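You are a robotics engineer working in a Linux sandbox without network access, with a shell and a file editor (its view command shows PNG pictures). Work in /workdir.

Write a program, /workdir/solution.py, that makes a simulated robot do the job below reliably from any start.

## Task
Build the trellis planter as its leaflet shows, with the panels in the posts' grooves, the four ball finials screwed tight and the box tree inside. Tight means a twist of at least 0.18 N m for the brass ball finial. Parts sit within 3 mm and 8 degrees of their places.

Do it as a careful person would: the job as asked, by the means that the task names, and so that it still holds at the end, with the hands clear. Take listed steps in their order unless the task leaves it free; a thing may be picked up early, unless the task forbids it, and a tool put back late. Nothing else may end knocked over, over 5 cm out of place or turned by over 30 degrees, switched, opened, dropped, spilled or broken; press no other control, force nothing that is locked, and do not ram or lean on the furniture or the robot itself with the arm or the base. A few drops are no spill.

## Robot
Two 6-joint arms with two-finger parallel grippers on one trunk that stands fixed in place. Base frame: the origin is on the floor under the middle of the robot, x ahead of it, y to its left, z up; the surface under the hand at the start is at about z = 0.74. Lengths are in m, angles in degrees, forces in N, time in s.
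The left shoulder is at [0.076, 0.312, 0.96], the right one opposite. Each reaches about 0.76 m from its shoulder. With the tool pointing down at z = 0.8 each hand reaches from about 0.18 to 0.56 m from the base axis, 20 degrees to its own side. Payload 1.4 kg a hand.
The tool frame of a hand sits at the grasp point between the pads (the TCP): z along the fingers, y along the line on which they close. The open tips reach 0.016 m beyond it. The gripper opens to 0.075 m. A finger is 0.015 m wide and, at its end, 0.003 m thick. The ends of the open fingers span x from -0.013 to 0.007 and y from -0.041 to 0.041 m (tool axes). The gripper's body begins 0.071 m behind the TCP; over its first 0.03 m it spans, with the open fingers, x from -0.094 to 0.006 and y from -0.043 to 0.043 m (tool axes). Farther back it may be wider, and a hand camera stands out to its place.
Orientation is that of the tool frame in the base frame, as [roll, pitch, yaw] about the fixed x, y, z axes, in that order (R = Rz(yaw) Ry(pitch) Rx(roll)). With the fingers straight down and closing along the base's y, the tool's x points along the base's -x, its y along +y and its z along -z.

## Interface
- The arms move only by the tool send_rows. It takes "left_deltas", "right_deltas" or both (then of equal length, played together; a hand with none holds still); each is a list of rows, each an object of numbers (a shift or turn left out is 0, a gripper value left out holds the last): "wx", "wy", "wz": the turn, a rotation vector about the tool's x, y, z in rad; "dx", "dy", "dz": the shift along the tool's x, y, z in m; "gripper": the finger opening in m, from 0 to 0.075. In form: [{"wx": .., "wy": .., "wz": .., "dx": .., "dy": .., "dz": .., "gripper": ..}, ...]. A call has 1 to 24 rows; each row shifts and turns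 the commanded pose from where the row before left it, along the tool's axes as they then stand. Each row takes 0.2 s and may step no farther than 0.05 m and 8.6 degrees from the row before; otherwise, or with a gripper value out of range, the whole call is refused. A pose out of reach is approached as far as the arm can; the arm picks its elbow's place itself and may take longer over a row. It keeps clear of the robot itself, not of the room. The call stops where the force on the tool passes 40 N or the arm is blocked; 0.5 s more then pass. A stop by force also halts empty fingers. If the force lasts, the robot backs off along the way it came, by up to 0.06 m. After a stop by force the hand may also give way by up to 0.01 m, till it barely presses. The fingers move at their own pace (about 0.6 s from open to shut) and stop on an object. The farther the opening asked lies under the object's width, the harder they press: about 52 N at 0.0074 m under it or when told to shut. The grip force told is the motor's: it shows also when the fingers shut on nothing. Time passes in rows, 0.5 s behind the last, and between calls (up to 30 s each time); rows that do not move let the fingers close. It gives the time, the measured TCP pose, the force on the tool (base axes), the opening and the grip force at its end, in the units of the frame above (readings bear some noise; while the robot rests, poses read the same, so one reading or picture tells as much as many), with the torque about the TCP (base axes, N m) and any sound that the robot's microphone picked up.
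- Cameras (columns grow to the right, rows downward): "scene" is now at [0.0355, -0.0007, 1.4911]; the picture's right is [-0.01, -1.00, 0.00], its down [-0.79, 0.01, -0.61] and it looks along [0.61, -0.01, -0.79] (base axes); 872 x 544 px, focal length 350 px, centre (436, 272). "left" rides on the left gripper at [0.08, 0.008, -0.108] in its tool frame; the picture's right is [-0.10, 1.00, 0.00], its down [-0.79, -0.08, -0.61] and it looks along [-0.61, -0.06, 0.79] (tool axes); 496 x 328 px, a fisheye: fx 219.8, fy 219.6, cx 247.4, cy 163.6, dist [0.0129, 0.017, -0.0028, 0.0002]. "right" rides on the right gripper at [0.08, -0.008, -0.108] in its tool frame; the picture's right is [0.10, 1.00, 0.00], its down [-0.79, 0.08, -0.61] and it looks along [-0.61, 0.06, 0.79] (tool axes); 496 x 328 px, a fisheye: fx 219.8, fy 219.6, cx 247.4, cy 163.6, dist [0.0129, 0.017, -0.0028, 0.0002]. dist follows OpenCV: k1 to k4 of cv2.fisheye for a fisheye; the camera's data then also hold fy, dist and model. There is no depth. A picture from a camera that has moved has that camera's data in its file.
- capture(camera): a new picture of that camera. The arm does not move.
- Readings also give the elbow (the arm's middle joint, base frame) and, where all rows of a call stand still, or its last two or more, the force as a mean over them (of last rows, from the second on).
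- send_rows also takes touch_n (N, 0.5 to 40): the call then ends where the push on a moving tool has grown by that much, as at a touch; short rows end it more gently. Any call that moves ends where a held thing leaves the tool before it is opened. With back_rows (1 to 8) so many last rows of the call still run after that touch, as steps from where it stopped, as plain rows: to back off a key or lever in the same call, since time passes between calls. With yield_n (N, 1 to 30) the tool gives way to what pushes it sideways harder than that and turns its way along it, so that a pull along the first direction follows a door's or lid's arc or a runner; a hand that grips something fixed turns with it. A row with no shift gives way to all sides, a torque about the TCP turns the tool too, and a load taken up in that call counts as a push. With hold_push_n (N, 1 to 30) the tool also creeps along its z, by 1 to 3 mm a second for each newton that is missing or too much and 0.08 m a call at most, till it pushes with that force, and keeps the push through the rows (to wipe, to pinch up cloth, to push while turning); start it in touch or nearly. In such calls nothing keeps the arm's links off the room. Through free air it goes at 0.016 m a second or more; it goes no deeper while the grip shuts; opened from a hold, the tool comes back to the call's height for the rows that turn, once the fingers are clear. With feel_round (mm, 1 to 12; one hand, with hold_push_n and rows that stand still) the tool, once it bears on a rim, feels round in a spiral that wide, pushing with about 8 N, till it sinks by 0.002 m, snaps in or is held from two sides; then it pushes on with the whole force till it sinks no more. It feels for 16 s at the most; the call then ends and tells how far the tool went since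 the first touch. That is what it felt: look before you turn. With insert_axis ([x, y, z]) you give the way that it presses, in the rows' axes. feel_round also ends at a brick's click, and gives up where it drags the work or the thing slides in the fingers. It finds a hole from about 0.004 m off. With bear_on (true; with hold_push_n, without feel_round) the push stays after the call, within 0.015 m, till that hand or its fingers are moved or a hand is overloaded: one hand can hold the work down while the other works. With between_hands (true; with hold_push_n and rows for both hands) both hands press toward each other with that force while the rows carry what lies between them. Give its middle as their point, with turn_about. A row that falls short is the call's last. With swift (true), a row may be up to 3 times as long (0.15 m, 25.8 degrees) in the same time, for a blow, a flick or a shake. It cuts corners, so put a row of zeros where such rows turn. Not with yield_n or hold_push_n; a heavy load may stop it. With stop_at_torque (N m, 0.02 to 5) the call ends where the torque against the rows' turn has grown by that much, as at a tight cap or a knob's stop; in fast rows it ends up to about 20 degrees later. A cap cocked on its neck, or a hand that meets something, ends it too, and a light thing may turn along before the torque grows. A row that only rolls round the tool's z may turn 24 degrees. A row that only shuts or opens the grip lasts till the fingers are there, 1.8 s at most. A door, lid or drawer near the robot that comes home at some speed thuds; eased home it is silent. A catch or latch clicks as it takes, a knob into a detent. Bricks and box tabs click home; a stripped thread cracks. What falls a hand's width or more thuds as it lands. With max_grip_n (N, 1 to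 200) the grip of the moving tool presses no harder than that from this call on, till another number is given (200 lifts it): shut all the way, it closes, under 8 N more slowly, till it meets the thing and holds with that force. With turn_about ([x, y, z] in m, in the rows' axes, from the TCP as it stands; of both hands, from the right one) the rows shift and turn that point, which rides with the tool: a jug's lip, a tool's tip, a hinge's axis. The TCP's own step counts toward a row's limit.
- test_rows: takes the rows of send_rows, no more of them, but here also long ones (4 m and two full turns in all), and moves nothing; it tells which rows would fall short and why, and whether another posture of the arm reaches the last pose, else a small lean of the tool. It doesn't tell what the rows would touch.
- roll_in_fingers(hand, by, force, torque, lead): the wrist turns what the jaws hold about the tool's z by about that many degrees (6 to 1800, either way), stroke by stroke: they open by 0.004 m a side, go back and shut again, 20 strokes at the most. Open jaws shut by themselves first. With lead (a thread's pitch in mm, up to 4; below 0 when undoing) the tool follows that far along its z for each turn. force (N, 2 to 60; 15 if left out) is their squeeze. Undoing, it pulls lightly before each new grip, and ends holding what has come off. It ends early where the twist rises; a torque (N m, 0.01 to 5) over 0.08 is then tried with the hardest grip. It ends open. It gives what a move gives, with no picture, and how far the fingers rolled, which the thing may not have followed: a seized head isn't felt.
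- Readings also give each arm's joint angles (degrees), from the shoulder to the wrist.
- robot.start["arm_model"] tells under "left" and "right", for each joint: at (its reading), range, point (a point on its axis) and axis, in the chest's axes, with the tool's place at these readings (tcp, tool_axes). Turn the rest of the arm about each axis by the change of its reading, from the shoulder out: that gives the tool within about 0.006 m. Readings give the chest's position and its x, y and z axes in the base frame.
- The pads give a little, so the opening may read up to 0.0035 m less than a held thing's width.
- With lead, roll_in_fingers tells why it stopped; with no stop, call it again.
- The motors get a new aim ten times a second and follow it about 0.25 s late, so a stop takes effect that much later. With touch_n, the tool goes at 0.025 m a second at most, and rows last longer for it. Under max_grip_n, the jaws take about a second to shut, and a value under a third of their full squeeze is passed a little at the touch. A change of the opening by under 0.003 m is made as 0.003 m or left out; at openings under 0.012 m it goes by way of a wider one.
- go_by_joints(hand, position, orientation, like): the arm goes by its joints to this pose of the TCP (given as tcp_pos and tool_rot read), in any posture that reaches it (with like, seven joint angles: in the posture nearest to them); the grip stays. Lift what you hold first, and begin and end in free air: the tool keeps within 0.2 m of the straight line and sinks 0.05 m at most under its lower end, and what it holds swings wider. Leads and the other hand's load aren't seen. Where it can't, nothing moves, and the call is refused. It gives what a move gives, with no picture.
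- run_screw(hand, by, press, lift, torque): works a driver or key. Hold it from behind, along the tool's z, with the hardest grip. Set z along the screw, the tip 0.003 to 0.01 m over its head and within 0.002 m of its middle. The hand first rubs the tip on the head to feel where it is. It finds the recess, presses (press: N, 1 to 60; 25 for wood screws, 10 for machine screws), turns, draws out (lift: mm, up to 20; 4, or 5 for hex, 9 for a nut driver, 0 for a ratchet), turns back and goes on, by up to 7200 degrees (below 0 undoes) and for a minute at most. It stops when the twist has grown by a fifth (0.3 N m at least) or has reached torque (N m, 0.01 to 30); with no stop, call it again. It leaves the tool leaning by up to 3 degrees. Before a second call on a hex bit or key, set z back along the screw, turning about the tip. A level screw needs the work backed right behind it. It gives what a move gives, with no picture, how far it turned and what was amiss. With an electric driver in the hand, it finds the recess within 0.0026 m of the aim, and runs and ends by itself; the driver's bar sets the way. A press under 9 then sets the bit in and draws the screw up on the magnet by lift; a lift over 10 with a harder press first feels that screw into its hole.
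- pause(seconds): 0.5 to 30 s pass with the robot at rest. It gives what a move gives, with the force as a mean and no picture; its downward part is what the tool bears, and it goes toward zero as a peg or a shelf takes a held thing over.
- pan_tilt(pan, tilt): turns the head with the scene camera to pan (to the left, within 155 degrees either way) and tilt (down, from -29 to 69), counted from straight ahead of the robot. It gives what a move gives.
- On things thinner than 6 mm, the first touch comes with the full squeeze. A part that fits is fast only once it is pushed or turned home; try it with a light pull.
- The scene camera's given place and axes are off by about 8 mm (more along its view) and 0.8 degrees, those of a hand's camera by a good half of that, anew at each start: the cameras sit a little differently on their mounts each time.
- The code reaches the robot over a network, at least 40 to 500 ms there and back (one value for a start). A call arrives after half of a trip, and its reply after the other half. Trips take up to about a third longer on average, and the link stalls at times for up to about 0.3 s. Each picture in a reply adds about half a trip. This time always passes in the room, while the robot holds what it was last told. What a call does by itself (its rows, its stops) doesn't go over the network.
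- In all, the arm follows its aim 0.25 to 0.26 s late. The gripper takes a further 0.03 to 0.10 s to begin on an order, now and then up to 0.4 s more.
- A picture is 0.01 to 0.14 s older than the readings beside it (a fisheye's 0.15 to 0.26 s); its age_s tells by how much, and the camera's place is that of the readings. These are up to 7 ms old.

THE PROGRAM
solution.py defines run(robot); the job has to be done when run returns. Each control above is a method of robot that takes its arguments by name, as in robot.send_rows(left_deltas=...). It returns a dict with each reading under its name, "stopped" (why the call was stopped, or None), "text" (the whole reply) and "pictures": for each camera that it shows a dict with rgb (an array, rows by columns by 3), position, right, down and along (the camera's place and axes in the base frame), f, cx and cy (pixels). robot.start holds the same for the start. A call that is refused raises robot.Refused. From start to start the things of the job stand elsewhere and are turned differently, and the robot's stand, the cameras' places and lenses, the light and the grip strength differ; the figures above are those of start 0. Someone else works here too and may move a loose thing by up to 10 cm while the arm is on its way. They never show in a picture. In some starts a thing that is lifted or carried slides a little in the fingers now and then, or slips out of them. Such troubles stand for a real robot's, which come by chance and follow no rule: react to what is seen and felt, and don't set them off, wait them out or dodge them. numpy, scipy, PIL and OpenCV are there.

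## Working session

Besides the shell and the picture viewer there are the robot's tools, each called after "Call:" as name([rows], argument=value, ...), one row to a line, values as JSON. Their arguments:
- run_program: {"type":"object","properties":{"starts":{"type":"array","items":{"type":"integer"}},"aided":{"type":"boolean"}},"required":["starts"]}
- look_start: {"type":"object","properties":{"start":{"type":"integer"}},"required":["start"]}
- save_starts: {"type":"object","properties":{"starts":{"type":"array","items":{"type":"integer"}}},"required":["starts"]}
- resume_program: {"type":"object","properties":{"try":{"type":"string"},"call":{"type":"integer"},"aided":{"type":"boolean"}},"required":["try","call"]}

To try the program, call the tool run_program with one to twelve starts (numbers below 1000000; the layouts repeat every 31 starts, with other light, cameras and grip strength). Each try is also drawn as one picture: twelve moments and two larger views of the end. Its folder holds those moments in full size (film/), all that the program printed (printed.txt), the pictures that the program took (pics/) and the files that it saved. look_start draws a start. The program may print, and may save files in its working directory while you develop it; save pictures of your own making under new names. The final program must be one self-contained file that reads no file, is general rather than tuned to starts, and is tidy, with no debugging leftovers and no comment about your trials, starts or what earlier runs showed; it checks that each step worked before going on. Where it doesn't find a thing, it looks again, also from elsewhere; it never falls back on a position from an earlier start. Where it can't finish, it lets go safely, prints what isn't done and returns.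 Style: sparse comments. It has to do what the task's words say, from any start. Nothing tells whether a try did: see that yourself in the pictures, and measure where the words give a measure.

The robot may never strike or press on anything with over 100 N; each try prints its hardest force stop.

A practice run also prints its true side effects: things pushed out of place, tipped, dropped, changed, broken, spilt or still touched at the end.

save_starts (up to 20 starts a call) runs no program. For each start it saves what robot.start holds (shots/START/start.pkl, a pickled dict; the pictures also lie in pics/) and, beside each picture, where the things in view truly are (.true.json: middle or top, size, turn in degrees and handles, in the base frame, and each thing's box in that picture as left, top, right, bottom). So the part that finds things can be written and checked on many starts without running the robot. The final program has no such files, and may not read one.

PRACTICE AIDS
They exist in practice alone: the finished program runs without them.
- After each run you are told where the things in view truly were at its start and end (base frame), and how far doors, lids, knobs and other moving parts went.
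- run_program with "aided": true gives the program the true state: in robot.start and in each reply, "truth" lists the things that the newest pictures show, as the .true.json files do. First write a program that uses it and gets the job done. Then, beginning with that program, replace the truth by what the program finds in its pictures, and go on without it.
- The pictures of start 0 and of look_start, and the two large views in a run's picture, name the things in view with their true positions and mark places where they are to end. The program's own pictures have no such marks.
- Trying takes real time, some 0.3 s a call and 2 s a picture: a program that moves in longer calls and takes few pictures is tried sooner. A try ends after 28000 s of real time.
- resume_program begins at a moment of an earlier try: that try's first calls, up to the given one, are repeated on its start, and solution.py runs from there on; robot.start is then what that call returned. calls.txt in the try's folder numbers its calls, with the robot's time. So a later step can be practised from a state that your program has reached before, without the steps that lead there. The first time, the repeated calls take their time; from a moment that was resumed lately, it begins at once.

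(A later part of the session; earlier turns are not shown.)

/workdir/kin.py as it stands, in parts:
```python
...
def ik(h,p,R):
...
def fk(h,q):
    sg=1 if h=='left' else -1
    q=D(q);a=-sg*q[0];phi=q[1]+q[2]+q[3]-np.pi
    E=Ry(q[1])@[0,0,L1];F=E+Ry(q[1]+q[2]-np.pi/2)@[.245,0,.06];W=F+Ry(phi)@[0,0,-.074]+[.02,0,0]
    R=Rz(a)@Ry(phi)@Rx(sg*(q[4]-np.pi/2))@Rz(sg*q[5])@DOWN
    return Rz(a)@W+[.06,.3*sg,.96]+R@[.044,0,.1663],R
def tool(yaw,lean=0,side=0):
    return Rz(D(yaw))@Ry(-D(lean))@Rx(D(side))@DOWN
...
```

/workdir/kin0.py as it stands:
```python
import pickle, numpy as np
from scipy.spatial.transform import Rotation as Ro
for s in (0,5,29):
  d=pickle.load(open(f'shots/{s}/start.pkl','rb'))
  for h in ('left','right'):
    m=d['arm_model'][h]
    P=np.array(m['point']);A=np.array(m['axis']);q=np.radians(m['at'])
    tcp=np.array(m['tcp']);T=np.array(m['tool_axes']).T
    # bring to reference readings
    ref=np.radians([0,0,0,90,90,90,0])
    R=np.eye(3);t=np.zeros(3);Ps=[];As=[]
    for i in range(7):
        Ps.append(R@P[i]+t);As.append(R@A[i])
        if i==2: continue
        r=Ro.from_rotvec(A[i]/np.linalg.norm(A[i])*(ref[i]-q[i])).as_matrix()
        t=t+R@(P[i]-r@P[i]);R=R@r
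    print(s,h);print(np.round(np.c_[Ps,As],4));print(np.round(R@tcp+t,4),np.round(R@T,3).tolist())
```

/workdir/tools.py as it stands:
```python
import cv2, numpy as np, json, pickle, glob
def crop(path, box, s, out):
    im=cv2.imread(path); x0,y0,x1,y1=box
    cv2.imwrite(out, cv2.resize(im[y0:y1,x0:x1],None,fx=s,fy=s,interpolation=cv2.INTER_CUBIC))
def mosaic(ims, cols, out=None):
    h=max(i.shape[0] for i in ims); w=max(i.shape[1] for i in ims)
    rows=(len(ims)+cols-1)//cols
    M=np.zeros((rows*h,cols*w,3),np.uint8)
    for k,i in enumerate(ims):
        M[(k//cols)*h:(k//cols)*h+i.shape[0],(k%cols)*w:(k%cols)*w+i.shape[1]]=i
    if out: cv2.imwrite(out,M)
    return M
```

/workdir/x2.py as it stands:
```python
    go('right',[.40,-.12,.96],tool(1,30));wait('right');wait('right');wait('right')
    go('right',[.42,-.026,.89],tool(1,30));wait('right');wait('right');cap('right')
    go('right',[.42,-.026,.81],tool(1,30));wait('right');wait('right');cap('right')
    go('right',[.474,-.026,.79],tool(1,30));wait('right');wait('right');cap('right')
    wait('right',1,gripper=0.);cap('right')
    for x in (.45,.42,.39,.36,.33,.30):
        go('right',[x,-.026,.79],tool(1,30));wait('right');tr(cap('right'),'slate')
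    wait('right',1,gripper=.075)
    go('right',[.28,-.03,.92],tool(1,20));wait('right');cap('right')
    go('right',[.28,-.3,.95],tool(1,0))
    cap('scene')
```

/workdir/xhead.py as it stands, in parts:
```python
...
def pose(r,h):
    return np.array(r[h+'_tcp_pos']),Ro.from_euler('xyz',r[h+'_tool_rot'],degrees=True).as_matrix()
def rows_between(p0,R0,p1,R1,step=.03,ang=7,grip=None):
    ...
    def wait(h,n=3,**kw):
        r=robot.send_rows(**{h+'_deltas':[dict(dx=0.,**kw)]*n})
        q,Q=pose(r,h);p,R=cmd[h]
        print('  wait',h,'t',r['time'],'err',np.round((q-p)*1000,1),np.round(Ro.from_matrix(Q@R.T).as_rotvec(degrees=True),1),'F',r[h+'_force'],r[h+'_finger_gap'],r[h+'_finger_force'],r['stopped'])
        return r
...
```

Call:
run_program(starts=[0], aided=true)

```text
start 0: the program ran to its end; ended at 46 s after 42 calls; force stops 0; side effects: tp base is still touched; picture: runs/006_start0/film.png
truly, at the start (base frame, m): slate base middle [0.524, 0.031, 0.807], turned -89.0 degrees; grooved corner post middle [0.454, 0.304, 0.791], turned -100.0 degrees; trellis panel middle [0.477, 0.432, 0.792], turned -100.0 degrees; grooved corner post middle [0.511, 0.294, 0.791], turned -10.0 degrees; trellis panel middle [0.534, 0.422, 0.792], turned -100.0 degrees; grooved corner post middle [0.568, 0.284, 0.791], turned 80.0 degrees; trellis panel middle [0.591, 0.412, 0.792], turned -100.0 degrees; grooved corner post middle [0.625, 0.273, 0.791], turned 170.0 degrees; trellis panel middle [0.648, 0.401, 0.792], turned -100.0 degrees; square top rim middle [0.46, -0.157, 0.762], turned -99.0 degrees; potted box tree middle [0.645, -0.251, 0.838], turned -94.0 degrees; brass ball finial middle [0.429, -0.28, 0.756], turned -66.0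 degrees; brass ball finial middle [0.335, -0.364, 0.756], turned -105.0 degrees; brass ball finial middle [0.52, -0.306, 0.756], turned -75.0 degrees; brass ball finial middle [0.53, -0.382, 0.756], turned -115.0 degrees; glass drip pan middle [0.433, 0.555, 0.75], turned -90.0 degrees
truly, at the end (base frame, m): slate base middle [0.344, -0.159, 0.807], turned -41.0 degrees; grooved corner post middle [0.454, 0.304, 0.791], turned -100.0 degrees; trellis panel middle [0.477, 0.432, 0.792], turned -100.0 degrees; grooved corner post middle [0.511, 0.294, 0.791], turned -10.0 degrees; trellis panel middle [0.534, 0.422, 0.792], turned -100.0 degrees; grooved corner post middle [0.568, 0.284, 0.791], turned 80.0 degrees; trellis panel middle [0.591, 0.412, 0.792], turned -100.0 degrees; grooved corner post middle [0.625, 0.273, 0.791], turned 170.0 degrees; trellis panel middle [0.648, 0.401, 0.792], turned -100.0 degrees; square top rim middle [0.514, -0.232, 0.762], turned -92.0 degrees; potted box tree middle [0.645, -0.251, 0.838], turned -94.0 degrees; brass ball finial middle [0.441, -0.313, 0.756], turned -110.0 degrees; brass ball finial middle [0.335, -0.364, 0.756], turned -105.0 degrees; brass ball finial middle [0.524, -0.317, 0.757], turned -84.0 degrees; brass ball finial middle [0.53, -0.382, 0.756], turned -115.0 degrees; rim rest middle [0.506, -0.22, 0.748], turned -91.0 degrees
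.2] [ 1.1 -0.3  0.7] F [0.2, 0.0, 0.3] 0.075 0.1 None
cap right real 0.8
right t 17.2 real 0.5 err [-1.1  0.2  7. ] [ 0.4 -1.  -0.9] F [-1.9, -1.5, 0.0] None [] ik 66.1051434423888
  wait right t 18.6 err [0.5 0.3 7.3] [ 0.4 -1.  -0.5] F [-2.8, -2.0, 1.0] 0.075 0.1 None
  wait right t 19.9 err [0.6 0.3 7.3] [ 0.4 -1.  -0.5] F [-2.5, -1.9, 0.8] 0.075 0.0 None
cap right real 0.8
  wait right t 21.9 err [ 0.  -4.2 13.4] [ 1.1  0.5 -1.3] F [-7.4, -8.5, 8.1] 0.0367 50.7 None
cap right real 0.8
right t 23.2 real 0.7 err [17.2 -5.6  9.9] [ 2.8 -0.4 -2.7] F [2.2, -5.7, 5.2] None [] ik 68.48605307395397
  wait right t 24.5 err [16.6 -5.4  9.4] [ 2.9 -0.6 -2.8] F [3.0, -4.7, 5.1] 0.0367 50.5 None
cap right real 0.8
[([0.519, 0.032, 0.81], -93.0, 3)]
right t 26.0 real 0.8 err [24.6  0.  10.4] [ 3.3 -2.7 -4.1] F [3.7, -3.5, 2.2] None [] ik 69.27703527668615
  wait right t 27.3 err [24.1 -0.1 10. ] [ 3.4 -2.8 -4.4] F [4.0, -4.1, 3.4] 0.0369 50.6 None
cap right real 0.8
[([0.504, 0.024, 0.81], -105.0, 3)]
right t 28.6 real 0.9 err [31.8 10.   9.8] [ 4.9 -4.6 -4.3] F [3.8, 1.0, -2.2] None [] ik 67.12686770158781
  wait right t 30.0 err [30.8 10.5  9.5] [ 5.  -4.9 -4.6] F [4.3, 0.1, -0.9] 0.0367 50.1 None
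cap right real 0.9
[([0.485, 0.018, 0.81], -118.0, 3)]
right t 31.5 real 1.0 err [36.5 18.8  7.2] [ 6.3 -6.2 -4.9] F [6.4, 1.7, -5.0] None [] ik 61.39747869187353
  wait right t 32.8 err [35.4 18.9  7.4] [ 6.3 -6.2 -4.9] F [8.4, 2.3, -7.3] 0.0369 50.7 None
cap right real 0.9
[([0.462, 0.014, 0.809], -127.0, 2)]
right t 34.1 real 1.0 err [37.1 20.8  7.7] [ 6.4 -6.3 -4.6] F [5.2, 1.3, -3.9] None [] ik 56.34885282055231
  wait right t 35.4 err [35.3 21.2  7.7] [ 6.4 -6.3 -4.7] F [6.9, 2.7, -4.8] 0.037 51.9 None
cap right real 0.9
[([0.431, 0.014, 0.809], -129.0, 2)]
right t 36.9 real 1.1 err [50.  20.4  7.7] [ 6.5 -6.3 -4.8] F [7.7, 0.8, -4.9] None [] ik 51.97846379672292
  wait right t 38.2 err [49.8 20.4  7.7] [ 6.5 -6.3 -4.8] F [7.9, 2.6, -6.2] 0.037 51.6 None
cap right real 0.9
[([0.416, 0.013, 0.809], -129.0, 2)]
  wait right t 39.7 err [19.8  2.8 -1.2] [ 0.4 -1.2 -0.7] F [1.1, 0.8, 0.2] 0.075 0.0 None
right t 40.7 real 0.7 err [  39.6    6.7 -131.3] [  0.5 -11.1  -0.7] F [1.3, 1.3, -1.7] None [] ik 36.9109096277989
  wait right t 42.0 err [  39.5    6.6 -131.3] [  0.5 -11.1  -0.7] F [0.2, 1.6, 0.1] 0.075 0.0 None
cap right real 0.8
right t 45.1 real 2.3 err [  27.4   24.1 -136.7] [  3.8 -10.3   0.6] F [-0.6, 6.9, -2.8] None [] ik 19.423032690474187
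cap scene real 1.3
```

```bash
cd /workdir; head -c 1800 runs/006_start0/printed.txt; tail -8 runs/006_start0/calls.txt; python3 -c "
from tools import *
fs=sorted(glob.glob('runs/006_start0/pics/*_right.png'))[1:]
mosaic([cv2.imread(f) for f in fs],4,'v/a.png')
"
```

```text
2
right t 3.0 real 1.4 err [-10.1  -4.1  -1.4] [0.1 2.  1.8] F [-1.6, -1.7, -0.7] None [] ik 44.74189854511152
  wait right t 4.4 err [-8.2 -3.4 -0.4] [0.1 1.3 0.7] F [-2.1, -1.2, -0.4] 0.075 0.1 None
  wait right t 5.7 err [-8.  -3.3 -0.3] [0.1 1.2 0.7] F [-2.2, -1.2, -1.1] 0.075 0.1 None
  wait right t 7.1 err [-7.9 -3.2 -0.2] [0.1 1.2 0.7] F [-2.5, -2.2, -0.5] 0.075 0.1 None
right t 8.6 real 0.7 err [-10.   -5.3   0. ] [-0.3  1.7  1.4] F [-1.0, -2.3, -1.1] None [] ik 51.5502917615881
  wait right t 9.9 err [-8.3 -3.7  0.7] [-0.   1.2  0.8] F [-2.5, -1.4, -0.8] 0.075 0.1 None
  wait right t 11.3 err [-8.1 -3.5  0.8] [-0.   1.2  0.8] F [-1.3, -1.9, 0.2] 0.075 0.1 None
cap right real 1.5
right t 13.1 real 0.7 err [-2.6  1.3  8.2] [0.3 0.7 0.7] F [0.1, 0.6, 1.5] None [] ik 67.21661234276858
  wait right t 14.4 err [1.6 4.5 9.4] [ 1.2 -0.3  0.7] F [0.9, -1.1, 1.6] 0.075 0.0 None
  wait right t 15.7 err [1.5 4.4 9.2] [ 1.1 -0.3  0.7] F [0.2, 0.0, 0.3] 0.075 0.1 None
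cap right real 0.8
right t 17.2 real 0.5 err [-1.1  0.2  7. ] [ 0.4 -1.  -0.9] F [-1.9, -1.5, 0.0] None [] ik 66.1051434423888
  wait right t 18.6 err [0.5 0.3 7.3] [ 0.4 -1.  -0.5] F [-2.8, -2.0, 1.0] 0.075 0.1 None
  wait right t 19.9 err [0.6 0.3 7.3] [ 0.4 -1.  -0.5] F [-2.5, -1.9, 0.8] 0.075 0.0 None
cap right real 0.8
  wait right t 21.9 err [ 0.  -4.2 13.4] [ 1.1  0.5 -1.3] F [-7.4, -8.5, 8.1] 0.0367 50.7 None
cap right real 0.8
right t 23.2 real 0.7 err [17.2 -5.6  9.9] [ 2.8 -0.4 -2.7] F [2.2, -5.7, 5.2] None [] ik 68.48605307395397
  wait right t 24.5 err [16.6 -5.4  9.4] [ 2.9 -0.6 -2.8] F [3.0, -4.7, 5.1] 0.0367 50.5 None
cap right real 0.8
[([0.519, 0.032, 0.81], -93.0, 3)]
right t 26.0 real 0.8 err [24.6  0.  10.4] [ 3.3 -2.7 -4.1] F [3.7, -3.5, 2.2] None [] ik 69.27703527668615
  wait right t 27.35 38.2 s send_rows
36 38.5 s capture
37 39.7 s send_rows
38 40.7 s send_rows
39 42.0 s send_rows
40 42.2 s capture
41 45.1 s send_rows
42 45.3 s capture
```

View /workdir/v/a.png

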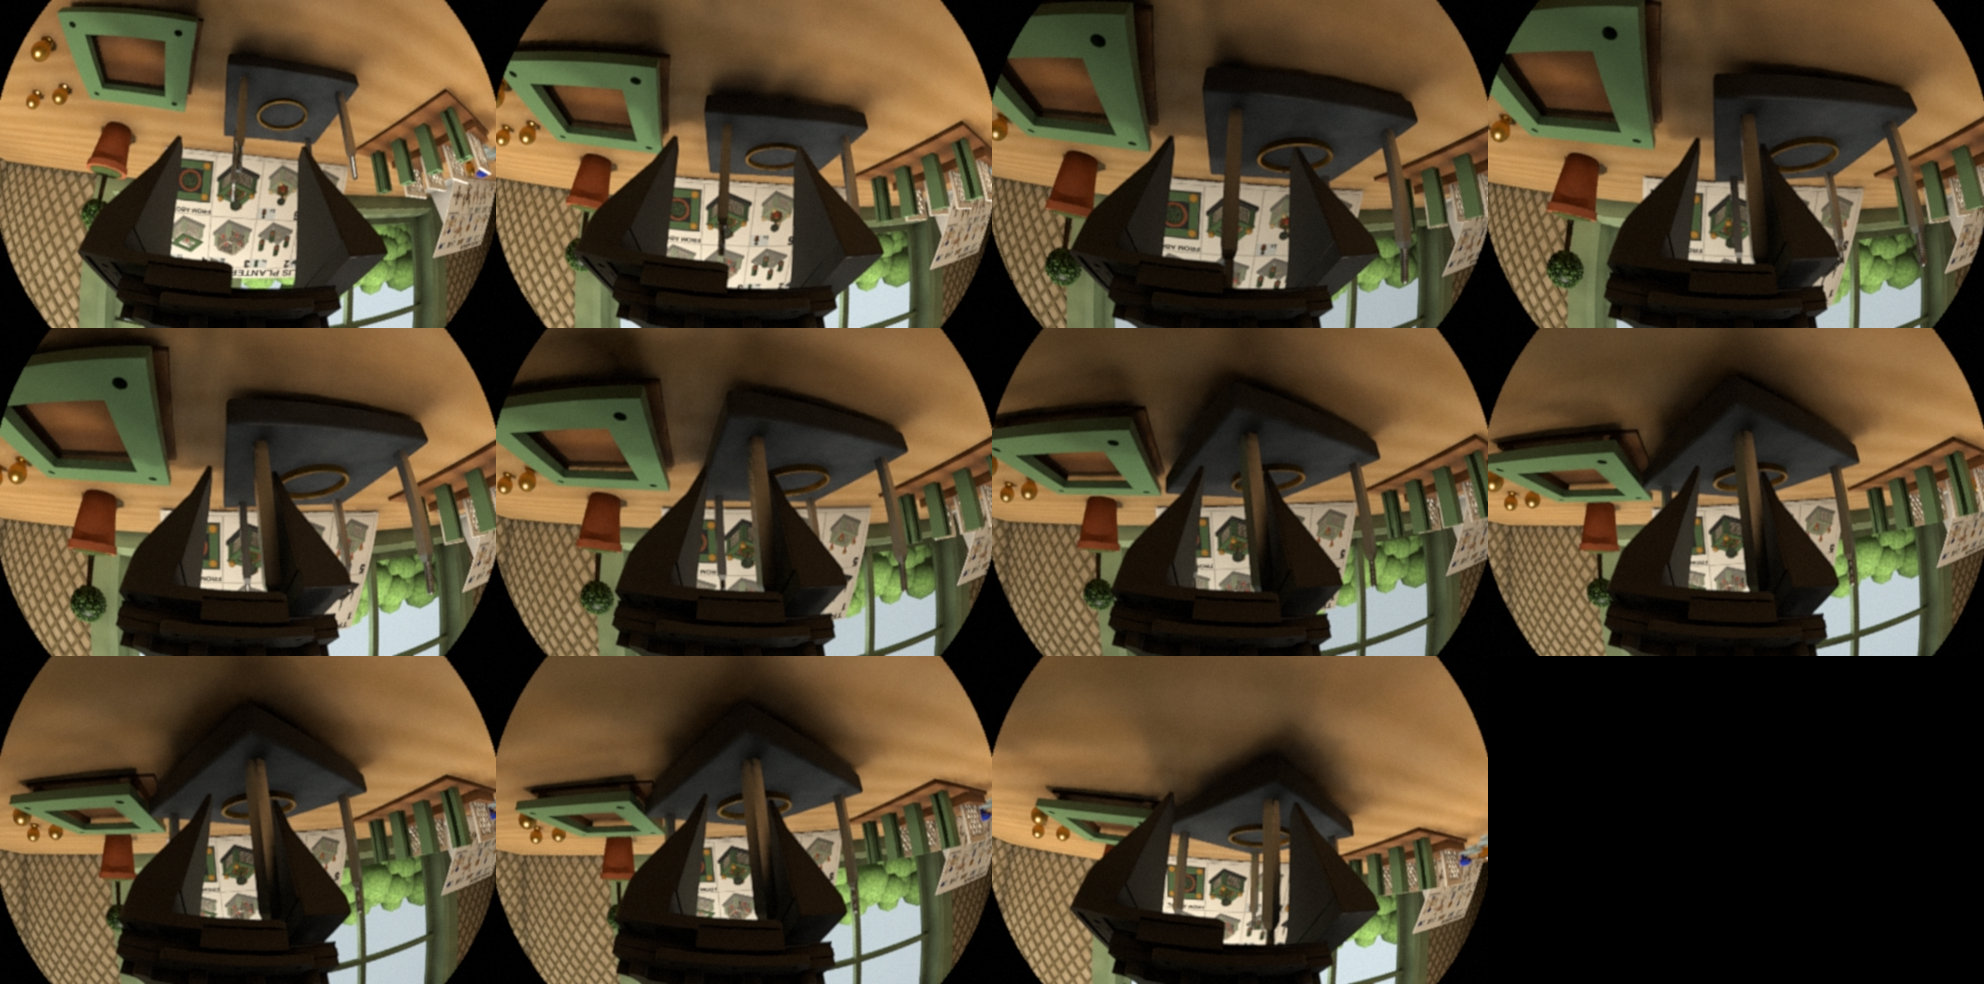

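```bash
cd /workdir; df -h . | tail -1; cat > x3.py <<'E'
    log=[]
    def extra(r):
        keys=('time:','left_','right_','chest','head pan','left joints allow','right joints allow')
        return [l for l in r['text'].split('\n') if not l.startswith(keys)]
    def gbj(h,p,R):
        t=time.time()
        r=robot.go_by_joints(hand=h,position=[float(x) for x in p],orientation=[float(x) for x in Ro.from_matrix(R).as_euler('xyz',degrees=True)])
        cmd[h]=(np.array(p),R);q,Q=pose(r,h)
        print('gbj t',r['time'],'real %.1f'%(time.time()-t),np.round((q-p)*1000,1),np.round(Ro.from_matrix(Q@R.T).as_rotvec(degrees=True),1),r['stopped'],extra(r))
    h='left'
    gbj(h,[.33,.05,.93],tool(-40,20));wait(h)
    gbj(h,[.335,.05,.93],tool(-40,20));wait(h)
    gbj(h,[.335,.05,.93],tool(-40,20));wait(h)
    q0=ik(h,*cmd[h])[0]
    def jgo(q,n=2):
        p,R=fk(h,q)
        rows=rows_between(*cmd[h],p,R)+[dict(dx=0.)]*n
        r=robot.send_rows(left_deltas=rows);cmd[h]=(p,R)
        m=ik(h,*pose(r,h))[0]
        print(np.round(q-q0,2),np.round(m-q0,2),np.round(np.delete(r[h+'_joint angles'],2)-q0,1),r[h+'_force'],extra(r))
    for a in (2,4,3.5,3,2.5,2,1.5,1,.5,0,-.5,-1,-1.2,-1.4,-1.6,-1.8,-2,-1.5,-1,0,.5,1,1.2,1.4,1.6,1.8,2):
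        jgo(q0+a*np.array([1,1,1,2,2,2]))
    gbj(h,[.30,.05,.82],tool(-40,0));wait(h)
    rows=rows_between(*cmd[h],np.array([.30,.05,.72]),cmd[h][1],step=.01)
    r=robot.send_rows(left_deltas=rows,touch_n=4);print(r['stopped'],extra(r),r['time'],r['left_tcp_pos'],r['left_tool_rot'],r['left_force'])
    for i in range(2):
        r=robot.send_rows(left_deltas=[dict(dx=0.)]*3);print(r['stopped'],extra(r),r['time'],r['left_tcp_pos'],r['left_tool_rot'],r['left_force'])
    r=robot.send_rows(left_deltas=[dict(dz=-.025)]*2+[dict(dx=0.)]*3);print(r['stopped'],extra(r),r['time'],r['left_tcp_pos'],r['left_tool_rot'],r['left_force'])
    print(robot.test_rows(left_deltas=[dict(dz=-.05),dict(dx=-.5)]))
    print(robot.test_rows(left_deltas=[dict(dz=-.05)]))
    gbj('right',[.30,-.026,.79+.05],tool(1,30))
E
(sed '/^if __name__/,$d' kin.py; cat xhead.py x3.py) > solution.py
```

```text
/dev/vda        252G  1.5G   80G   2% /
```

Call:
run_program(starts=[0])

```text
start 0: the program crashed; ended at 56 s after 42 calls; force stops 0; side effects: none; picture: runs/007_start0/film.png
truly, at the start (base frame, m): slate base middle [0.524, 0.031, 0.807], turned -89.0 degrees; grooved corner post middle [0.454, 0.304, 0.791], turned -100.0 degrees; trellis panel middle [0.477, 0.432, 0.792], turned -100.0 degrees; grooved corner post middle [0.511, 0.294, 0.791], turned -10.0 degrees; trellis panel middle [0.534, 0.422, 0.792], turned -100.0 degrees; grooved corner post middle [0.568, 0.284, 0.791], turned 80.0 degrees; trellis panel middle [0.591, 0.412, 0.792], turned -100.0 degrees; grooved corner post middle [0.625, 0.273, 0.791], turned 170.0 degrees; trellis panel middle [0.648, 0.401, 0.792], turned -100.0 degrees; square top rim middle [0.46, -0.157, 0.762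], turned -99.0 degrees; potted box tree middle [0.645, -0.251, 0.838], turned -94.0 degrees; brass ball finial middle [0.429, -0.28, 0.756], turned -66.0 degrees; brass ball finial middle [0.335, -0.364, 0.756], turned -105.0 degrees; brass ball finial middle [0.52, -0.306, 0.756], turned -75.0 degrees; brass ball finial middle [0.53, -0.382, 0.756], turned -115.0 degrees; glass drip pan middle [0.433, 0.555, 0.75], turned -90.0 degrees
truly, at the end (base frame, m): slate base middle [0.524, 0.031, 0.807], turned -89.0 degrees; grooved corner post middle [0.454, 0.304, 0.791], turned -100.0 degrees; trellis panel middle [0.477, 0.432, 0.792], turned -100.0 degrees; grooved corner post middle [0.511, 0.294, 0.791], turned -10.0 degrees; trellis panel middle [0.534, 0.422, 0.792], turned -100.0 degrees; grooved corner post middle [0.568, 0.284, 0.791], turned 80.0 degrees; trellis panel middle [0.591, 0.412, 0.792], turned -100.0 degrees; grooved corner post middle [0.625, 0.273, 0.791], turned 170.0 degrees; trellis panel middle [0.648, 0.401, 0.792], turned -100.0 degrees; square top rim middle [0.46, -0.157, 0.762], turned -99.0 degrees; potted box tree middle [0.645, -0.251, 0.838], turned -94.0 degrees; brass ball finial middle [0.429, -0.28, 0.756], turned -66.0 degrees; brass ball finial middle [0.335, -0.364, 0.756], turned -105.0 degrees; brass ball finial middle [0.52, -0.306, 0.756], turned -75.0 degrees; brass ball finial middle [0.53, -0.382, 0.756], turned -115.0 degrees; rim rest middle [0.46, -0.157, 0.748], turned -99.0 degrees
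0.5 1.7 1.7 1.8] [-0.2, 0.8, -0.7] []
[1.4 1.4 1.4 2.8 2.8 2.8] [1.09 0.35 1.05 1.96 2.1  2.14] [1.1 0.3 1.  2.  2.1 2.1] [-0.2, 1.3, 0.3] []
[1.6 1.6 1.6 3.2 3.2 3.2] [1.4  0.48 0.92 2.53 2.69 2.94] [1.4 0.4 1.  2.5 2.7 2.9] [0.1, -0.2, 0.5] []
[1.8 1.8 1.8 3.6 3.6 3.6] [1.55 0.85 1.02 3.11 3.03 3.11] [1.5 0.8 1.1 3.1 3.  3.2] [0.3, 0.3, 0.7] []
[2. 2. 2. 4. 4. 4.] [1.88 0.83 1.52 3.2  3.59 3.54] [1.8 0.8 1.6 3.2 3.6 3.6] [1.1, -0.4, 1.5] []
gbj t 45.5 real 0.6 [-4.9 12.  -1.1] [1.9 0.5 0.6] None []
  wait left t 46.8 err [-2.   7.1  0.4] [1.  0.1 0.6] F [-2.0, 1.9, 0.3] 0.075 0.1 None
stopped in row 9 (left hand): the force on the tool changed by as much as was asked; the commanded pose now lies on the row's line, as far along as the tool got ["stopped in row 9 (left hand): the force on the tool changed by as much as was asked; the commanded pose now lies on the row's line, as far along as the tool got"] 50.9 [0.3061, 0.0481, 0.7584] [179.5, 1.3, 140.6] [0.3, 0.2, 2.2]
None [] 52.3 [0.3061, 0.0481, 0.7585] [179.5, 1.3, 140.6] [0.0, 0.8, 0.8]
None [] 53.6 [0.3061, 0.0481, 0.7585] [179.5, 1.3, 140.6] [0.3, 0.6, 0.5]
None [] 55.3 [0.3013, 0.0531, 0.7993] [179.4, 0.1, 140.5] [0.5, 1.0, -0.6]
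{'stopped': None, 'text': 'left hand would fall short: row 2 (row 2: joint 4 at its end (1 is at the shoulder); short by 0.371 m and 0.0 degrees; no clear posture reaches the last pose from here)', 'left hand would fall short': 'row 2 (row 2: joint 4 at its end (1 is at the shoulder); short by 0.371 m and 0.0 degrees; no clear posture reaches the last pose from here)', 'pictures': {}}
{'stopped': None, 'text': 'every row is in reach', 'every row is in reach': '', 'pictures': {}}
Traceback (most recent call last):
  File "solution.py", line 101, in run
    gbj('right',[.30,-.026,.79+.05],tool(1,30))
    ~~~^^^^^^^^^^^^^^^^^^^^^^^^^^^^^^^^^^^^^^^^
  File "solution.py", line 77, in gbj
    r=robot.go_by_joints(hand=h,position=[float(x) for x in p],orientation=[float(x) for x in Ro.from_matrix(R).as_euler('xyz',degrees=True)])
Refused: it found no way there; nothing moved
```

```bash
cd /workdir; head -34 runs/007_start0/printed.txt | cut -c1-170
```

```text
2
gbj t 1.8 real 1.3 [-8.   7.4 -1.1] [ 1.   1.4 -2. ] None []
  wait left t 3.1 err [-7.2  5.2 -0.7] [ 0.5  1.  -0.7] F [-2.4, 1.7, 0.3] 0.075 0.0 None
gbj t 4.1 real 0.6 [-8.5  3.3 -0.3] [ 0.4  0.9 -0.6] None []
  wait left t 5.4 err [-8.3  3.3 -0.3] [ 0.4  0.9 -0.6] F [-1.9, 1.8, -0.3] 0.075 0.0 None
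gbj t 6.3 real 0.9 [-8.1  3.2 -0.3] [ 0.4  0.9 -0.6] None []
  wait left t 7.7 err [-8.   3.2 -0.2] [ 0.4  0.9 -0.6] F [-2.3, 1.7, -0.1] 0.075 0.0 None
[2. 2. 2. 4. 4. 4.] [1.64 1.03 1.25 3.23 3.31 3.21] [1.6 1.  1.2 3.4 3.4 3.2] [0.7, 0.0, 1.3] []
[4. 4. 4. 8. 8. 8.] [3.88 2.73 3.75 7.11 7.57 7.44] [3.8 2.7 3.7 7.2 7.5 7.4] [0.5, 0.3, 1.1] []
[3.5 3.5 3.5 7.  7.  7. ] [3.68 2.8  3.66 7.12 7.48 7.44] [3.6 2.7 3.7 7.1 7.5 7.4] [0.1, 0.5, -0.2] []
[3. 3. 3. 6. 6. 6.] [3.51 2.7  3.73 6.75 6.74 6.74] [3.5 2.7 3.7 6.8 6.7 6.8] [-0.9, 0.5, 0.3] []
[2.5 2.5 2.5 5.  5.  5. ] [2.86 2.76 3.46 5.94 5.41 5.56] [2.9 2.7 3.5 5.9 5.5 5.6] [-0.9, 1.0, -1.0] []
[2. 2. 2. 4. 4. 4.] [2.26 2.71 2.95 4.88 4.53 4.43] [2.3 2.6 3.  5.  4.6 4.5] [-0.5, 0.3, -0.4] []
[1.5 1.5 1.5 3.  3.  3. ] [1.69 2.67 2.61 3.77 3.5  3.44] [1.7 2.6 2.7 3.8 3.5 3.4] [-0.1, 0.8, -2.3] []
[1. 1. 1. 2. 2. 2.] [1.27 2.04 2.14 2.85 2.66 2.39] [1.3 2.  2.1 2.9 2.7 2.5] [-0.4, -0.1, -0.8] []
[0.5 0.5 0.5 1.  1.  1. ] [0.79 1.51 1.84 1.76 1.66 1.41] [0.8 1.5 1.8 1.9 1.7 1.5] [-0.2, 0.4, -1.0] []
[0. 0. 0. 0. 0. 0.] [0.4  1.32 1.18 0.95 0.87 0.72] [0.4 1.2 1.2 0.9 0.9 0.7] [-0.3, -0.7, -1.9] []
[-0.5 -0.5 -0.5 -1.  -1.  -1. ] [-0.31  0.67  0.71 -0.19 -0.41 -0.46] [-0.3  0.6  0.7 -0.1 -0.4 -0.4] [1.1, -0.6, -0.7] []
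[-1. -1. -1. -2. -2. -2.] [-0.75  0.4   0.04 -1.17 -1.62 -1.46] [-0.8  0.3  0.1 -1.1 -1.6 -1.5] [0.3, -0.2, -1.8] []
[-1.2 -1.2 -1.2 -2.4 -2.4 -2.4] [-0.98  0.08 -0.25 -1.66 -1.93 -1.77] [-1.   0.1 -0.3 -1.6 -1.9 -1.7] [-0.5, -0.7, -0.1] []
[-1.4 -1.4 -1.4 -2.8 -2.8 -2.8] [-1.    0.12 -0.33 -1.8  -2.06 -2.35] [-1.   0.  -0.3 -1.7 -2.1 -2.3] [-0.7, 1.2, -2.5] []
[-1.6 -1.6 -1.6 -3.2 -3.2 -3.2] [-1.33 -0.47 -0.41 -2.63 -2.66 -2.56] [-1.4 -0.5 -0.3 -2.7 -2.6 -2.5] [-0.9, -0.3, -0.6] []
[-1.8 -1.8 -1.8 -3.6 -3.6 -3.6] [-1.43 -0.52 -0.71 -2.75 -2.94 -3.19] [-1.5 -0.6 -0.7 -2.7 -3.  -3.2] [0.4, -0.6, -2.2] []
[-2. -2. -2. -4. -4. -4.] [-1.72 -0.68 -0.85 -2.94 -3.53 -3.36] [-1.7 -0.7 -0.8 -2.9 -3.5 -3.3] [-1.0, 0.3, -1.9] []
[-1.5 -1.5 -1.5 -3.  -3.  -3. ] [-1.57 -0.69 -0.86 -2.92 -3.41 -3.32] [-1.6 -0.7 -0.8 -2.9 -3.3 -3.2] [0.8, 0.0, -1.2] []
[-1. -1. -1. -2. -2. -2.] [-1.31 -0.64 -0.84 -2.42 -2.53 -2.72] [-1.3 -0.7 -0.8 -2.3 -2.5 -2.7] [-0.8, 0.5, 0.0] []
[0. 0. 0. 0. 0. 0.] [-0.31 -0.64 -0.61 -0.96 -0.62 -0.79] [-0.3 -0.7 -0.7 -0.9 -0.6 -0.7] [0.9, -0.2, 0.9] []
[0.5 0.5 0.5 1.  1.  1. ] [ 0.13 -0.53 -0.28  0.22  0.37  0.39] [ 0.1 -0.5 -0.3  0.3  0.5  0.5] [0.2, -0.3, 1.4] []
[1. 1. 1. 2. 2. 2.] [0.6  0.01 0.24 1.13 1.39 1.34] [ 0.6 -0.1  0.3  1.1  1.4  1.4] [-0.6, 0.7, 1.0] []
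[1.2 1.2 1.2 2.4 2.4 2.4] [0.78 0.36 0.35 1.71 1.65 1.73] [0.8 0.2 0.5 1.7 1.7 1.8] [-0.2, 0.8, -0.7] []
[1.4 1.4 1.4 2.8 2.8 2.8] [1.09 0.35 1.05 1.96 2.1  2.14] [1.1 0.3 1.  2.  2.1 2.1] [-0.2, 1.3, 0.3] []
[1.6 1.6 1.6 3.2 3.2 3.2] [1.4  0.48 0.92 2.53 2.69 2.94] [1.4 0.4 1.  2.5 2.7 2.9] [0.1, -0.2, 0.5] []
[1.8 1.8 1.8 3.6 3.6 3.6] [1.55 0.85 1.02 3.11 3.03 3.11] [1.5 0.8 1.1 3.1 3.  3.2] [0.3, 0.3, 0.7] []
[2. 2. 2. 4. 4. 4.] [1.88 0.83 1.52 3.2  3.59 3.54] [1.8 0.8 1.6 3.2 3.6 3.6] [1.1, -0.4, 1.5] []
```

```bash
mkdir -p /workdir/src /workdir/dev; cd /workdir; rm -f x1.py x2.py x3.py xhead.py kin0.py; cat > src/a_geometry.py <<'E'
"""Builds the trellis planter: posts, panels, top rim, finials and box tree."""
import cv2
import numpy as np
from scipy.spatial.transform import Rotation

MM = 0.001
TABLE = 0.74
UP = np.array([0.0, 0.0, 1.0])


# ---------------------------------------------------------------- poses

def unit(v):
    v = np.asarray(v, float)
    return v / np.maximum(np.linalg.norm(v, axis=-1, keepdims=True), 1e-12)


def wrap(angle, period=360.0):
    return (angle + period / 2) % period - period / 2


def shift(x=0.0, y=0.0, z=0.0):
    T = np.eye(4)
    T[:3, 3] = x, y, z
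    return T


def turn(axis, degrees):
    c, s = np.cos(np.radians(degrees)), np.sin(np.radians(degrees))
    i, j = {'x': (1, 2), 'y': (2, 0), 'z': (0, 1)}[axis]
    T = np.eye(4)
    T[i, i], T[i, j], T[j, i], T[j, j] = c, -s, s, c
    return T


def pose_of(rotation, position):
    T = np.eye(4)
    T[:3, :3], T[:3, 3] = rotation, position
    return T


def inv(T):
    return pose_of(T[:3, :3].T, -T[:3, :3].T @ T[:3, 3])


def apply(T, points):
    return np.asarray(points, float) @ T[:3, :3].T + T[:3, 3]


def step_pose(step):
    return pose_of(Rotation.from_rotvec(step[3:]).as_matrix(), step[:3])


def step_between(A, B):
    """Shift and rotation vector that lead from A to B, in A's axes."""
    D = inv(A) @ B
    return np.r_[D[:3, 3], Rotation.from_matrix(D[:3, :3]).as_rotvec()]


def apart(A, B):
    step = step_between(A, B)
    return np.linalg.norm(step[:3]), np.degrees(np.linalg.norm(step[3:]))


def standing(x, y, z, yaw=0.0):
    return shift(x, y, z) @ turn('z', yaw)


def yaw_of(T):
    return np.degrees(np.arctan2(T[1, 0] - T[0, 1], T[0, 0] + T[1, 1]))


def tilt_of(T):
    return np.degrees(np.arccos(np.clip(T[2, 2], -1, 1)))


def pointing(yaw=0.0, lean=0.0, side=0.0):
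    """Tool axes: fingers down, then leant so that they point out along yaw."""
    return turn('z', yaw) @ turn('y', -lean) @ turn('x', side) @ turn('y', 180)


# ---------------------------------------------------------------- arm kinematics

SIGN = {'left': 1.0, 'right': -1.0}
JOINT_LOW = np.array([-148.0, -88, 2, -88, 2, -118])
JOINT_HIGH = np.array([173.0, 118, 175, 88, 178, 118])
UPPER_ARM, FOREARM, WRIST_LINK = 0.264, np.array([0.245, 0.0, 0.06]), 0.074
WRIST_TO_TCP = np.array([0.044, 0.0, 0.1663])


def shoulder(side):
    return np.array([0.06, 0.3 * SIGN[side], 0.96])


def link_frames(side, q):
    s = SIGN[side]
    frames = [shift(*shoulder(side)) @ turn('z', -s * q[0])]
    for link in (shift(x=0.02) @ turn('y', q[1]),
                 shift(z=UPPER_ARM) @ turn('y', q[2] - 90),
                 shift(*FOREARM) @ turn('y', q[3] - 90),
                 shift(z=-WRIST_LINK) @ turn('x', s * (q[4] - 90)),
                 turn('z', s * q[5]),
                 turn('y', 180) @ shift(*WRIST_TO_TCP)):
        frames.append(frames[-1] @ link)
    return frames


def forward(side, q):
    return link_frames(side, q)[-1]


def inverse(side, T):
    """Joint angles for a tool pose, and their least distance from a limit (below 0: out of reach)."""
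    s = SIGN[side]
    wrist = apply(T, -WRIST_TO_TCP) - shoulder(side)
    swing = np.degrees(np.arctan2(wrist[1], wrist[0]))
    M = turn('z', -swing) @ T @ turn('y', 180)
    pitch = np.arctan2(M[0, 2], M[2, 2])
    out = np.hypot(wrist[0], wrist[1]) - 0.02 + WRIST_LINK * np.sin(pitch)
    up = wrist[2] + WRIST_LINK * np.cos(pitch)
    fore = np.linalg.norm(FOREARM)
    cos_bend = (out ** 2 + up ** 2 - UPPER_ARM ** 2 - fore ** 2) / (2 * UPPER_ARM * fore)
    bend = np.arccos(np.clip(cos_bend, -1, 1))
    q2 = np.arctan2(out, up) - np.arctan2(fore * np.sin(bend), UPPER_ARM + fore * np.cos(bend))
    q3 = bend + np.arctan2(FOREARM[2], FOREARM[0])
    q = np.degrees([-s * np.radians(swing), q2, q3, pitch - q2 - q3 + np.pi,
                    np.pi / 2 - s * np.arcsin(np.clip(M[1, 2], -1, 1)), s * np.arctan2(M[1, 0], M[1, 1])])
    stretch = np.degrees(bend) / 2 if cos_bend < 1 else 100 * (1 - cos_bend)
    return q, min((q - JOINT_LOW).min(), (JOINT_HIGH - q).min(), stretch)
E
cat > dev/collect.py <<'E'

import pickle
class Simple:
    def __init__(s,robot):
        s.robot=robot;s.r=robot.start;s.log=[];s.aim={h:s.read(h) for h in SIGN}
    def read(s,h): return pose_of(Rotation.from_euler('xyz',s.r[h+'_tool_rot'],degrees=True).as_matrix(),s.r[h+'_tcp_pos'])
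    def extra(s,r):
        keys=('time:','left_','right_','chest','head pan','left joints allow','right joints allow')
        return [l for l in r['text'].split('\n') if not l.startswith(keys)]
    def go(s,h,T,settle=3,grip=None):
        q0=inverse(h,s.aim[h])[0];q1,m=inverse(h,T)
        if m<1: print('unreachable',np.round(T[:3,3],3),m);return False
        d,a=apart(s.aim[h],T);n=int(max(d/.03,a/6,np.abs(q1-q0).max()/7))+1
        rows=[];P=s.aim[h];st=step_between(P,T)
        for i in range(n):
            Q=s.aim[h]@step_pose(st*(i+1)/n)
            rows.append(dict(zip(('dx','dy','dz','wx','wy','wz'),map(float,step_between(P,Q)))));P=Q
        if grip is not None: rows[0]['gripper']=grip
        rows+=[dict(dx=0.)]*settle
        for i in range(0,len(rows),24):
            s.r=s.robot.send_rows(**{h+'_deltas':rows[i:i+24]})
            e=s.extra(s.r)
            if e: print(e)
        s.aim[h]=T
        if e:
            s.r=s.robot.go_by_joints(hand=h,position=list(map(float,T[:3,3])),orientation=list(map(float,Rotation.from_matrix(T[:3,:3]).as_euler('xyz',degrees=True))))
        return True
    def cap(s,c,tag=''):
        r=s.robot.capture(camera=c)
        s.log.append(dict(cam=c,tag=tag,pic=r['pictures'][c],truth=r.get('truth'),read={k:v for k,v in s.r.items() if k not in('pictures','truth')},aim={h:s.aim[h].copy() for h in SIGN}))
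    def save(s): pickle.dump(s.log,open('log.pkl','wb'))
def run(robot):
    s=Simple(robot)
    rng=np.random.default_rng(1)
    th={}
    for t in robot.start['truth']: th.setdefault(t['name'],[]).append(t)
    b=np.array(th['slate base'][0]['centre'])
    for h in SIGN:
        home=shift(.27,.42*SIGN[h],.98)@pointing(0,10)
        s.go(h,home);s.cap(h,'home')
        n=0
        while n<18:
            yaw=rng.uniform(-100,50)*SIGN[h];lean=rng.uniform(-5,55);side=rng.uniform(-25,25)
            R=pointing(yaw,lean,side)
            rel=np.array([rng.uniform(-.02,.08),rng.uniform(-.08,.08),rng.uniform(.06,.2)])
            p=np.array([b[0],b[1],.77])-R[:3,:3]@rel
            T=shift(*p)@R
            cam=apply(T,[.09,0,-.108])
            if p[2]<.915 or cam[2]<.93 or inverse(h,T)[1]<5 or p[1]*SIGN[h]<-.05 or p[0]>.58: continue
            s.go(h,T);s.cap(h,'base');n+=1
        s.go(h,home)
    s.cap('scene')
    p=th['grooved corner post'][0];c=p['centre'];yaw=p['yaw']+90
    h='left'
    for lean,back,up,dy in((30,.06,.07,0),(45,.05,.05,0),(45,.05,.05,-.03),(20,.03,.09,0)):
        R=pointing(yaw,lean);camp=apply(standing(c[0],c[1],.834,yaw),[-back,dy,up])
        s.go(h,shift(*(camp-R[:3,:3]@[.08,.008,-.108]))@R);s.cap(h,'post')
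    s.go(h,shift(.35,.3,.98)@pointing(0,20))
    c=apply(standing(b[0],b[1],.873,th['slate base'][0]['yaw']+90),[-.056,.056,0])
    for lean,back,up,yaw in((50,.07,.01,-10),(50,.06,.0,-45)):
        R=pointing(yaw,lean);camp=apply(standing(*c,yaw),[-back,0,up+.03])
        s.go(h,shift(*(camp-R[:3,:3]@[.08,.008,-.108]))@R);s.cap(h,'rod')
    s.go(h,shift(.35,.2,.98)@pointing(0,20))
    for g in (.05,.024,.0,.075):
        s.go(h,shift(.3,.3,.98)@pointing(0,0),grip=g,settle=5);s.cap(h,'fingers')
        s.go('right',shift(.3,-.3,.98)@pointing(0,0),grip=g,settle=5);s.cap('right','fingers')
    s.save()
E
cat src/a_geometry.py dev/collect.py > solution.py; python3 - <<'E'
exec(open('/workdir/src/a_geometry.py').read())
T=forward('left',[-37.4,5.1,103,71.9,90.6,-36.8]);print(T[:3,3],inverse('left',T))
T=forward('right',[-37.4,5.1,103,71.9,70.6,-36.8]);print(T[:3,3],inverse('right',T))
import kin;print(kin.fk('right',[-37.4,5.1,103,71.9,70.6,-36.8])[0], np.allclose(kin.tool(20,30,10),pointing(20,30,10)[:3,:3]))
E
```

```text
[0.249286   0.48008832 0.96385518] (array([-37.4,   5.1, 103. ,  71.9,  90.6, -36.8]), np.float64(16.10000000000005))
[ 0.28480223 -0.43363501  0.96425735] (array([-37.4,   5.1, 103. ,  71.9,  70.6, -36.8]), np.float64(16.10000000000005))
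[ 0.28480223 -0.43363501  0.96425735] True
```

Call:
run_program(starts=[0,19,22], aided=true)

```text
start 0: the program ran to its end; ended at 182 s after 109 calls; force stops 0; side effects: none; picture: runs/008_start0/film.png
truly, at the start (base frame, m): slate base middle [0.524, 0.031, 0.807], turned -89.0 degrees; grooved corner post middle [0.454, 0.304, 0.791], turned -100.0 degrees; trellis panel middle [0.477, 0.432, 0.792], turned -100.0 degrees; grooved corner post middle [0.511, 0.294, 0.791], turned -10.0 degrees; trellis panel middle [0.534, 0.422, 0.792], turned -100.0 degrees; grooved corner post middle [0.568, 0.284, 0.791], turned 80.0 degrees; trellis panel middle [0.591, 0.412, 0.792], turned -100.0 degrees; grooved corner post middle [0.625, 0.273, 0.791], turned 170.0 degrees; trellis panel middle [0.648, 0.401, 0.792], turned -100.0 degrees; square top rim middle [0.46, -0.157, 0.762], turned -99.0 degrees; potted box tree middle [0.645, -0.251, 0.838], turned -94.0 degrees; brass ball finial middle [0.429, -0.28, 0.756], turned -66.0 degrees; brass ball finial middle [0.335, -0.364, 0.756], turned -105.0 degrees; brass ball finial middle [0.52, -0.306, 0.756], turned -75.0 degrees; brass ball finial middle [0.53, -0.382, 0.756], turned -115.0 degrees; glass drip pan middle [0.433, 0.555, 0.75], turned -90.0 degrees
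truly, at the end (base frame, m): slate base middle [0.524, 0.031, 0.807], turned -89.0 degrees; grooved corner post middle [0.454, 0.304, 0.791], turned -100.0 degrees; trellis panel middle [0.477, 0.432, 0.792], turned -100.0 degrees; grooved corner post middle [0.511, 0.294, 0.791], turned -10.0 degrees; trellis panel middle [0.534, 0.422, 0.792], turned -100.0 degrees; grooved corner post middle [0.568, 0.284, 0.791], turned 80.0 degrees; trellis panel middle [0.591, 0.412, 0.792], turned -100.0 degrees; grooved corner post middle [0.625, 0.273, 0.791], turned 170.0 degrees; trellis panel middle [0.648, 0.401, 0.792], turned -100.0 degrees; square top rim middle [0.46, -0.157, 0.762], turned -99.0 degrees; potted box tree middle [0.645, -0.251, 0.838], turned -94.0 degrees; brass ball finial middle [0.429, -0.28, 0.756], turned -66.0 degrees; brass ball finial middle [0.335, -0.364, 0.756], turned -105.0 degrees; brass ball finial middle [0.52, -0.306, 0.756], turned -75.0 degrees; brass ball finial middle [0.53, -0.382, 0.756], turned -115.0 degrees; rim rest middle [0.46, -0.157, 0.748], turned -99.0 degrees

start 19: the program ran to its end; ended at 173 s after 109 calls; force stops 0; side effects: none; picture: runs/008_start19/film.png
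truly, at the start (base frame, m): slate base middle [0.51, -0.007, 0.807], turned -92.0 degrees; grooved corner post middle [0.379, 0.192, 0.791], turned -83.0 degrees; trellis panel middle [0.364, 0.321, 0.792], turned -83.0 degrees; grooved corner post middle [0.437, 0.199, 0.791], turned 7.0 degrees; trellis panel middle [0.422, 0.328, 0.792], turned -83.0 degrees; grooved corner post middle [0.494, 0.205, 0.791], turned 97.0 degrees; trellis panel middle [0.48, 0.335, 0.792], turned -83.0 degrees; grooved corner post middle [0.552, 0.212, 0.791], turned -173.0 degrees; trellis panel middle [0.537, 0.341, 0.792], turned -83.0 degrees; square top rim middle [0.424, -0.192, 0.762], turned -97.0 degrees; potted box tree middle [0.616, -0.243, 0.838], turned -77.0 degrees; brass ball finial middle [0.291, -0.273, 0.756], turned -100.0 degrees; brass ball finial middle [0.522, -0.369, 0.756], turned -76.0 degrees; brass ball finial middle [0.399, -0.337, 0.756], turned -57.0 degrees; brass ball finial middle [0.517, -0.308, 0.756], turned -94.0 degrees; panel rack middle [0.457, 0.277, 0.753], turned -83.0 degrees
truly, at the end (base frame, m): slate base middle [0.51, -0.007, 0.807], turned -92.0 degrees; grooved corner post middle [0.379, 0.192, 0.791], turned -83.0 degrees; trellis panel middle [0.364, 0.321, 0.792], turned -83.0 degrees; grooved corner post middle [0.437, 0.199, 0.791], turned 7.0 degrees; trellis panel middle [0.422, 0.328, 0.792], turned -83.0 degrees; grooved corner post middle [0.494, 0.205, 0.791], turned 97.0 degrees; trellis panel middle [0.48, 0.335, 0.792], turned -83.0 degrees; grooved corner post middle [0.552, 0.212, 0.791], turned -173.0 degrees; trellis panel middle [0.537, 0.341, 0.792], turned -83.0 degrees; square top rim middle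 [0.424, -0.192, 0.762], turned -97.0 degrees; potted box tree middle [0.616, -0.243, 0.838], turned -77.0 degrees; brass ball finial middle [0.291, -0.273, 0.756], turned -100.0 degrees; brass ball finial middle [0.522, -0.369, 0.756], turned -76.0 degrees; brass ball finial middle [0.399, -0.337, 0.756], turned -57.0 degrees; brass ball finial middle [0.517, -0.308, 0.756], turned -94.0 degrees; panel rack middle [0.457, 0.277, 0.753], turned -83.0 degrees

start 22: the program ran to its end; ended at 197 s after 109 calls; force stops 0; side effects: none; picture: runs/008_start22/film.png
truly, at the start (base frame, m): slate base middle [0.522, -0.011, 0.807], turned -81.0 degrees; grooved corner post middle [0.372, 0.204, 0.791], turned -84.0 degrees; trellis panel middle [0.358, 0.334, 0.792], turned -84.0 degrees; grooved corner post middle [0.429, 0.21, 0.791], turned 6.0 degrees; trellis panel middle [0.416, 0.34, 0.792], turned -84.0 degrees; grooved corner post middle [0.487, 0.216, 0.791], turned 96.0 degrees; trellis panel middle [0.474, 0.345, 0.792], turned -84.0 degrees; grooved corner post middle [0.545, 0.222, 0.791], turned -174.0 degrees; trellis panel middle [0.532, 0.351, 0.792], turned -84.0 degrees; square top rim middle [0.388, -0.201, 0.762], turned -85.0 degrees; potted box tree middle [0.608, -0.181, 0.838], turned -91.0 degrees; brass ball finial middle [0.532, -0.24, 0.756], turned -66.0 degrees; brass ball finial middle [0.525, -0.354, 0.756], turned -105.0 degrees; brass ball finial middle [0.591, -0.354, 0.756], turned -79.0 degrees; brass ball finial middle [0.587, -0.417, 0.756], turned -121.0 degrees; glass drip pan middle [0.433, 0.555, 0.75], turned -90.0 degrees
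truly, at the end (base frame, m): slate base middle [0.522, -0.011, 0.807], turned -81.0 degrees; grooved corner post middle [0.372, 0.204, 0.791], turned -84.0 degrees; trellis panel middle [0.358, 0.334, 0.792], turned -84.0 degrees; grooved corner post middle [0.429, 0.21, 0.791], turned 6.0 degrees; trellis panel middle [0.416, 0.34, 0.792], turned -84.0 degrees; grooved corner post middle [0.487, 0.216, 0.791], turned 96.0 degrees; trellis panel middle [0.474, 0.345, 0.792], turned -84.0 degrees; grooved corner post middle [0.545, 0.222, 0.791], turned -174.0 degrees; trellis panel middle [0.532, 0.351, 0.792], turned -84.0 degrees; square top rim middle [0.388, -0.201, 0.762], turned -85.0 degrees; potted box tree middle [0.608, -0.181, 0.838], turned -91.0 degrees; brass ball finial middle [0.532, -0.24, 0.756], turned -66.0 degrees; brass ball finial middle [0.525, -0.354, 0.756], turned -105.0 degrees; brass ball finial middle [0.591, -0.354, 0.756], turned -79.0 degrees; brass ball finial middle [0.587, -0.417, 0.756], turned -121.0 degrees; rim rest middle [0.388, -0.201, 0.748], turned -85.0 degrees
```

```bash
cd /workdir; cat runs/008_start*/printed.txt | cut -c1-300; ls -la --time-style=full-iso runs/008_start*/log.pkl; python3 -c "
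from tools import *
L=pickle.load(open('runs/008_start19/log.pkl','rb'))
ims=[cv2.resize(l['pic']['rgb'][:200,150:350,::-1],None,fx=3,fy=3,interpolation=cv2.INTER_CUBIC) for l in L if l['tag'] in ('post','rod')]
mosaic(ims,3,'v/a.png')
"
```

```text
-rw-r--r-- 1 agent agent 27078121 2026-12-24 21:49:15.391461937 +0000 runs/008_start0/log.pkl
-rw-r--r-- 1 agent agent 27078105 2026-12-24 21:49:03.931461389 +0000 runs/008_start19/log.pkl
-rw-r--r-- 1 agent agent 27078295 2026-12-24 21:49:18.907462105 +0000 runs/008_start22/log.pkl
```

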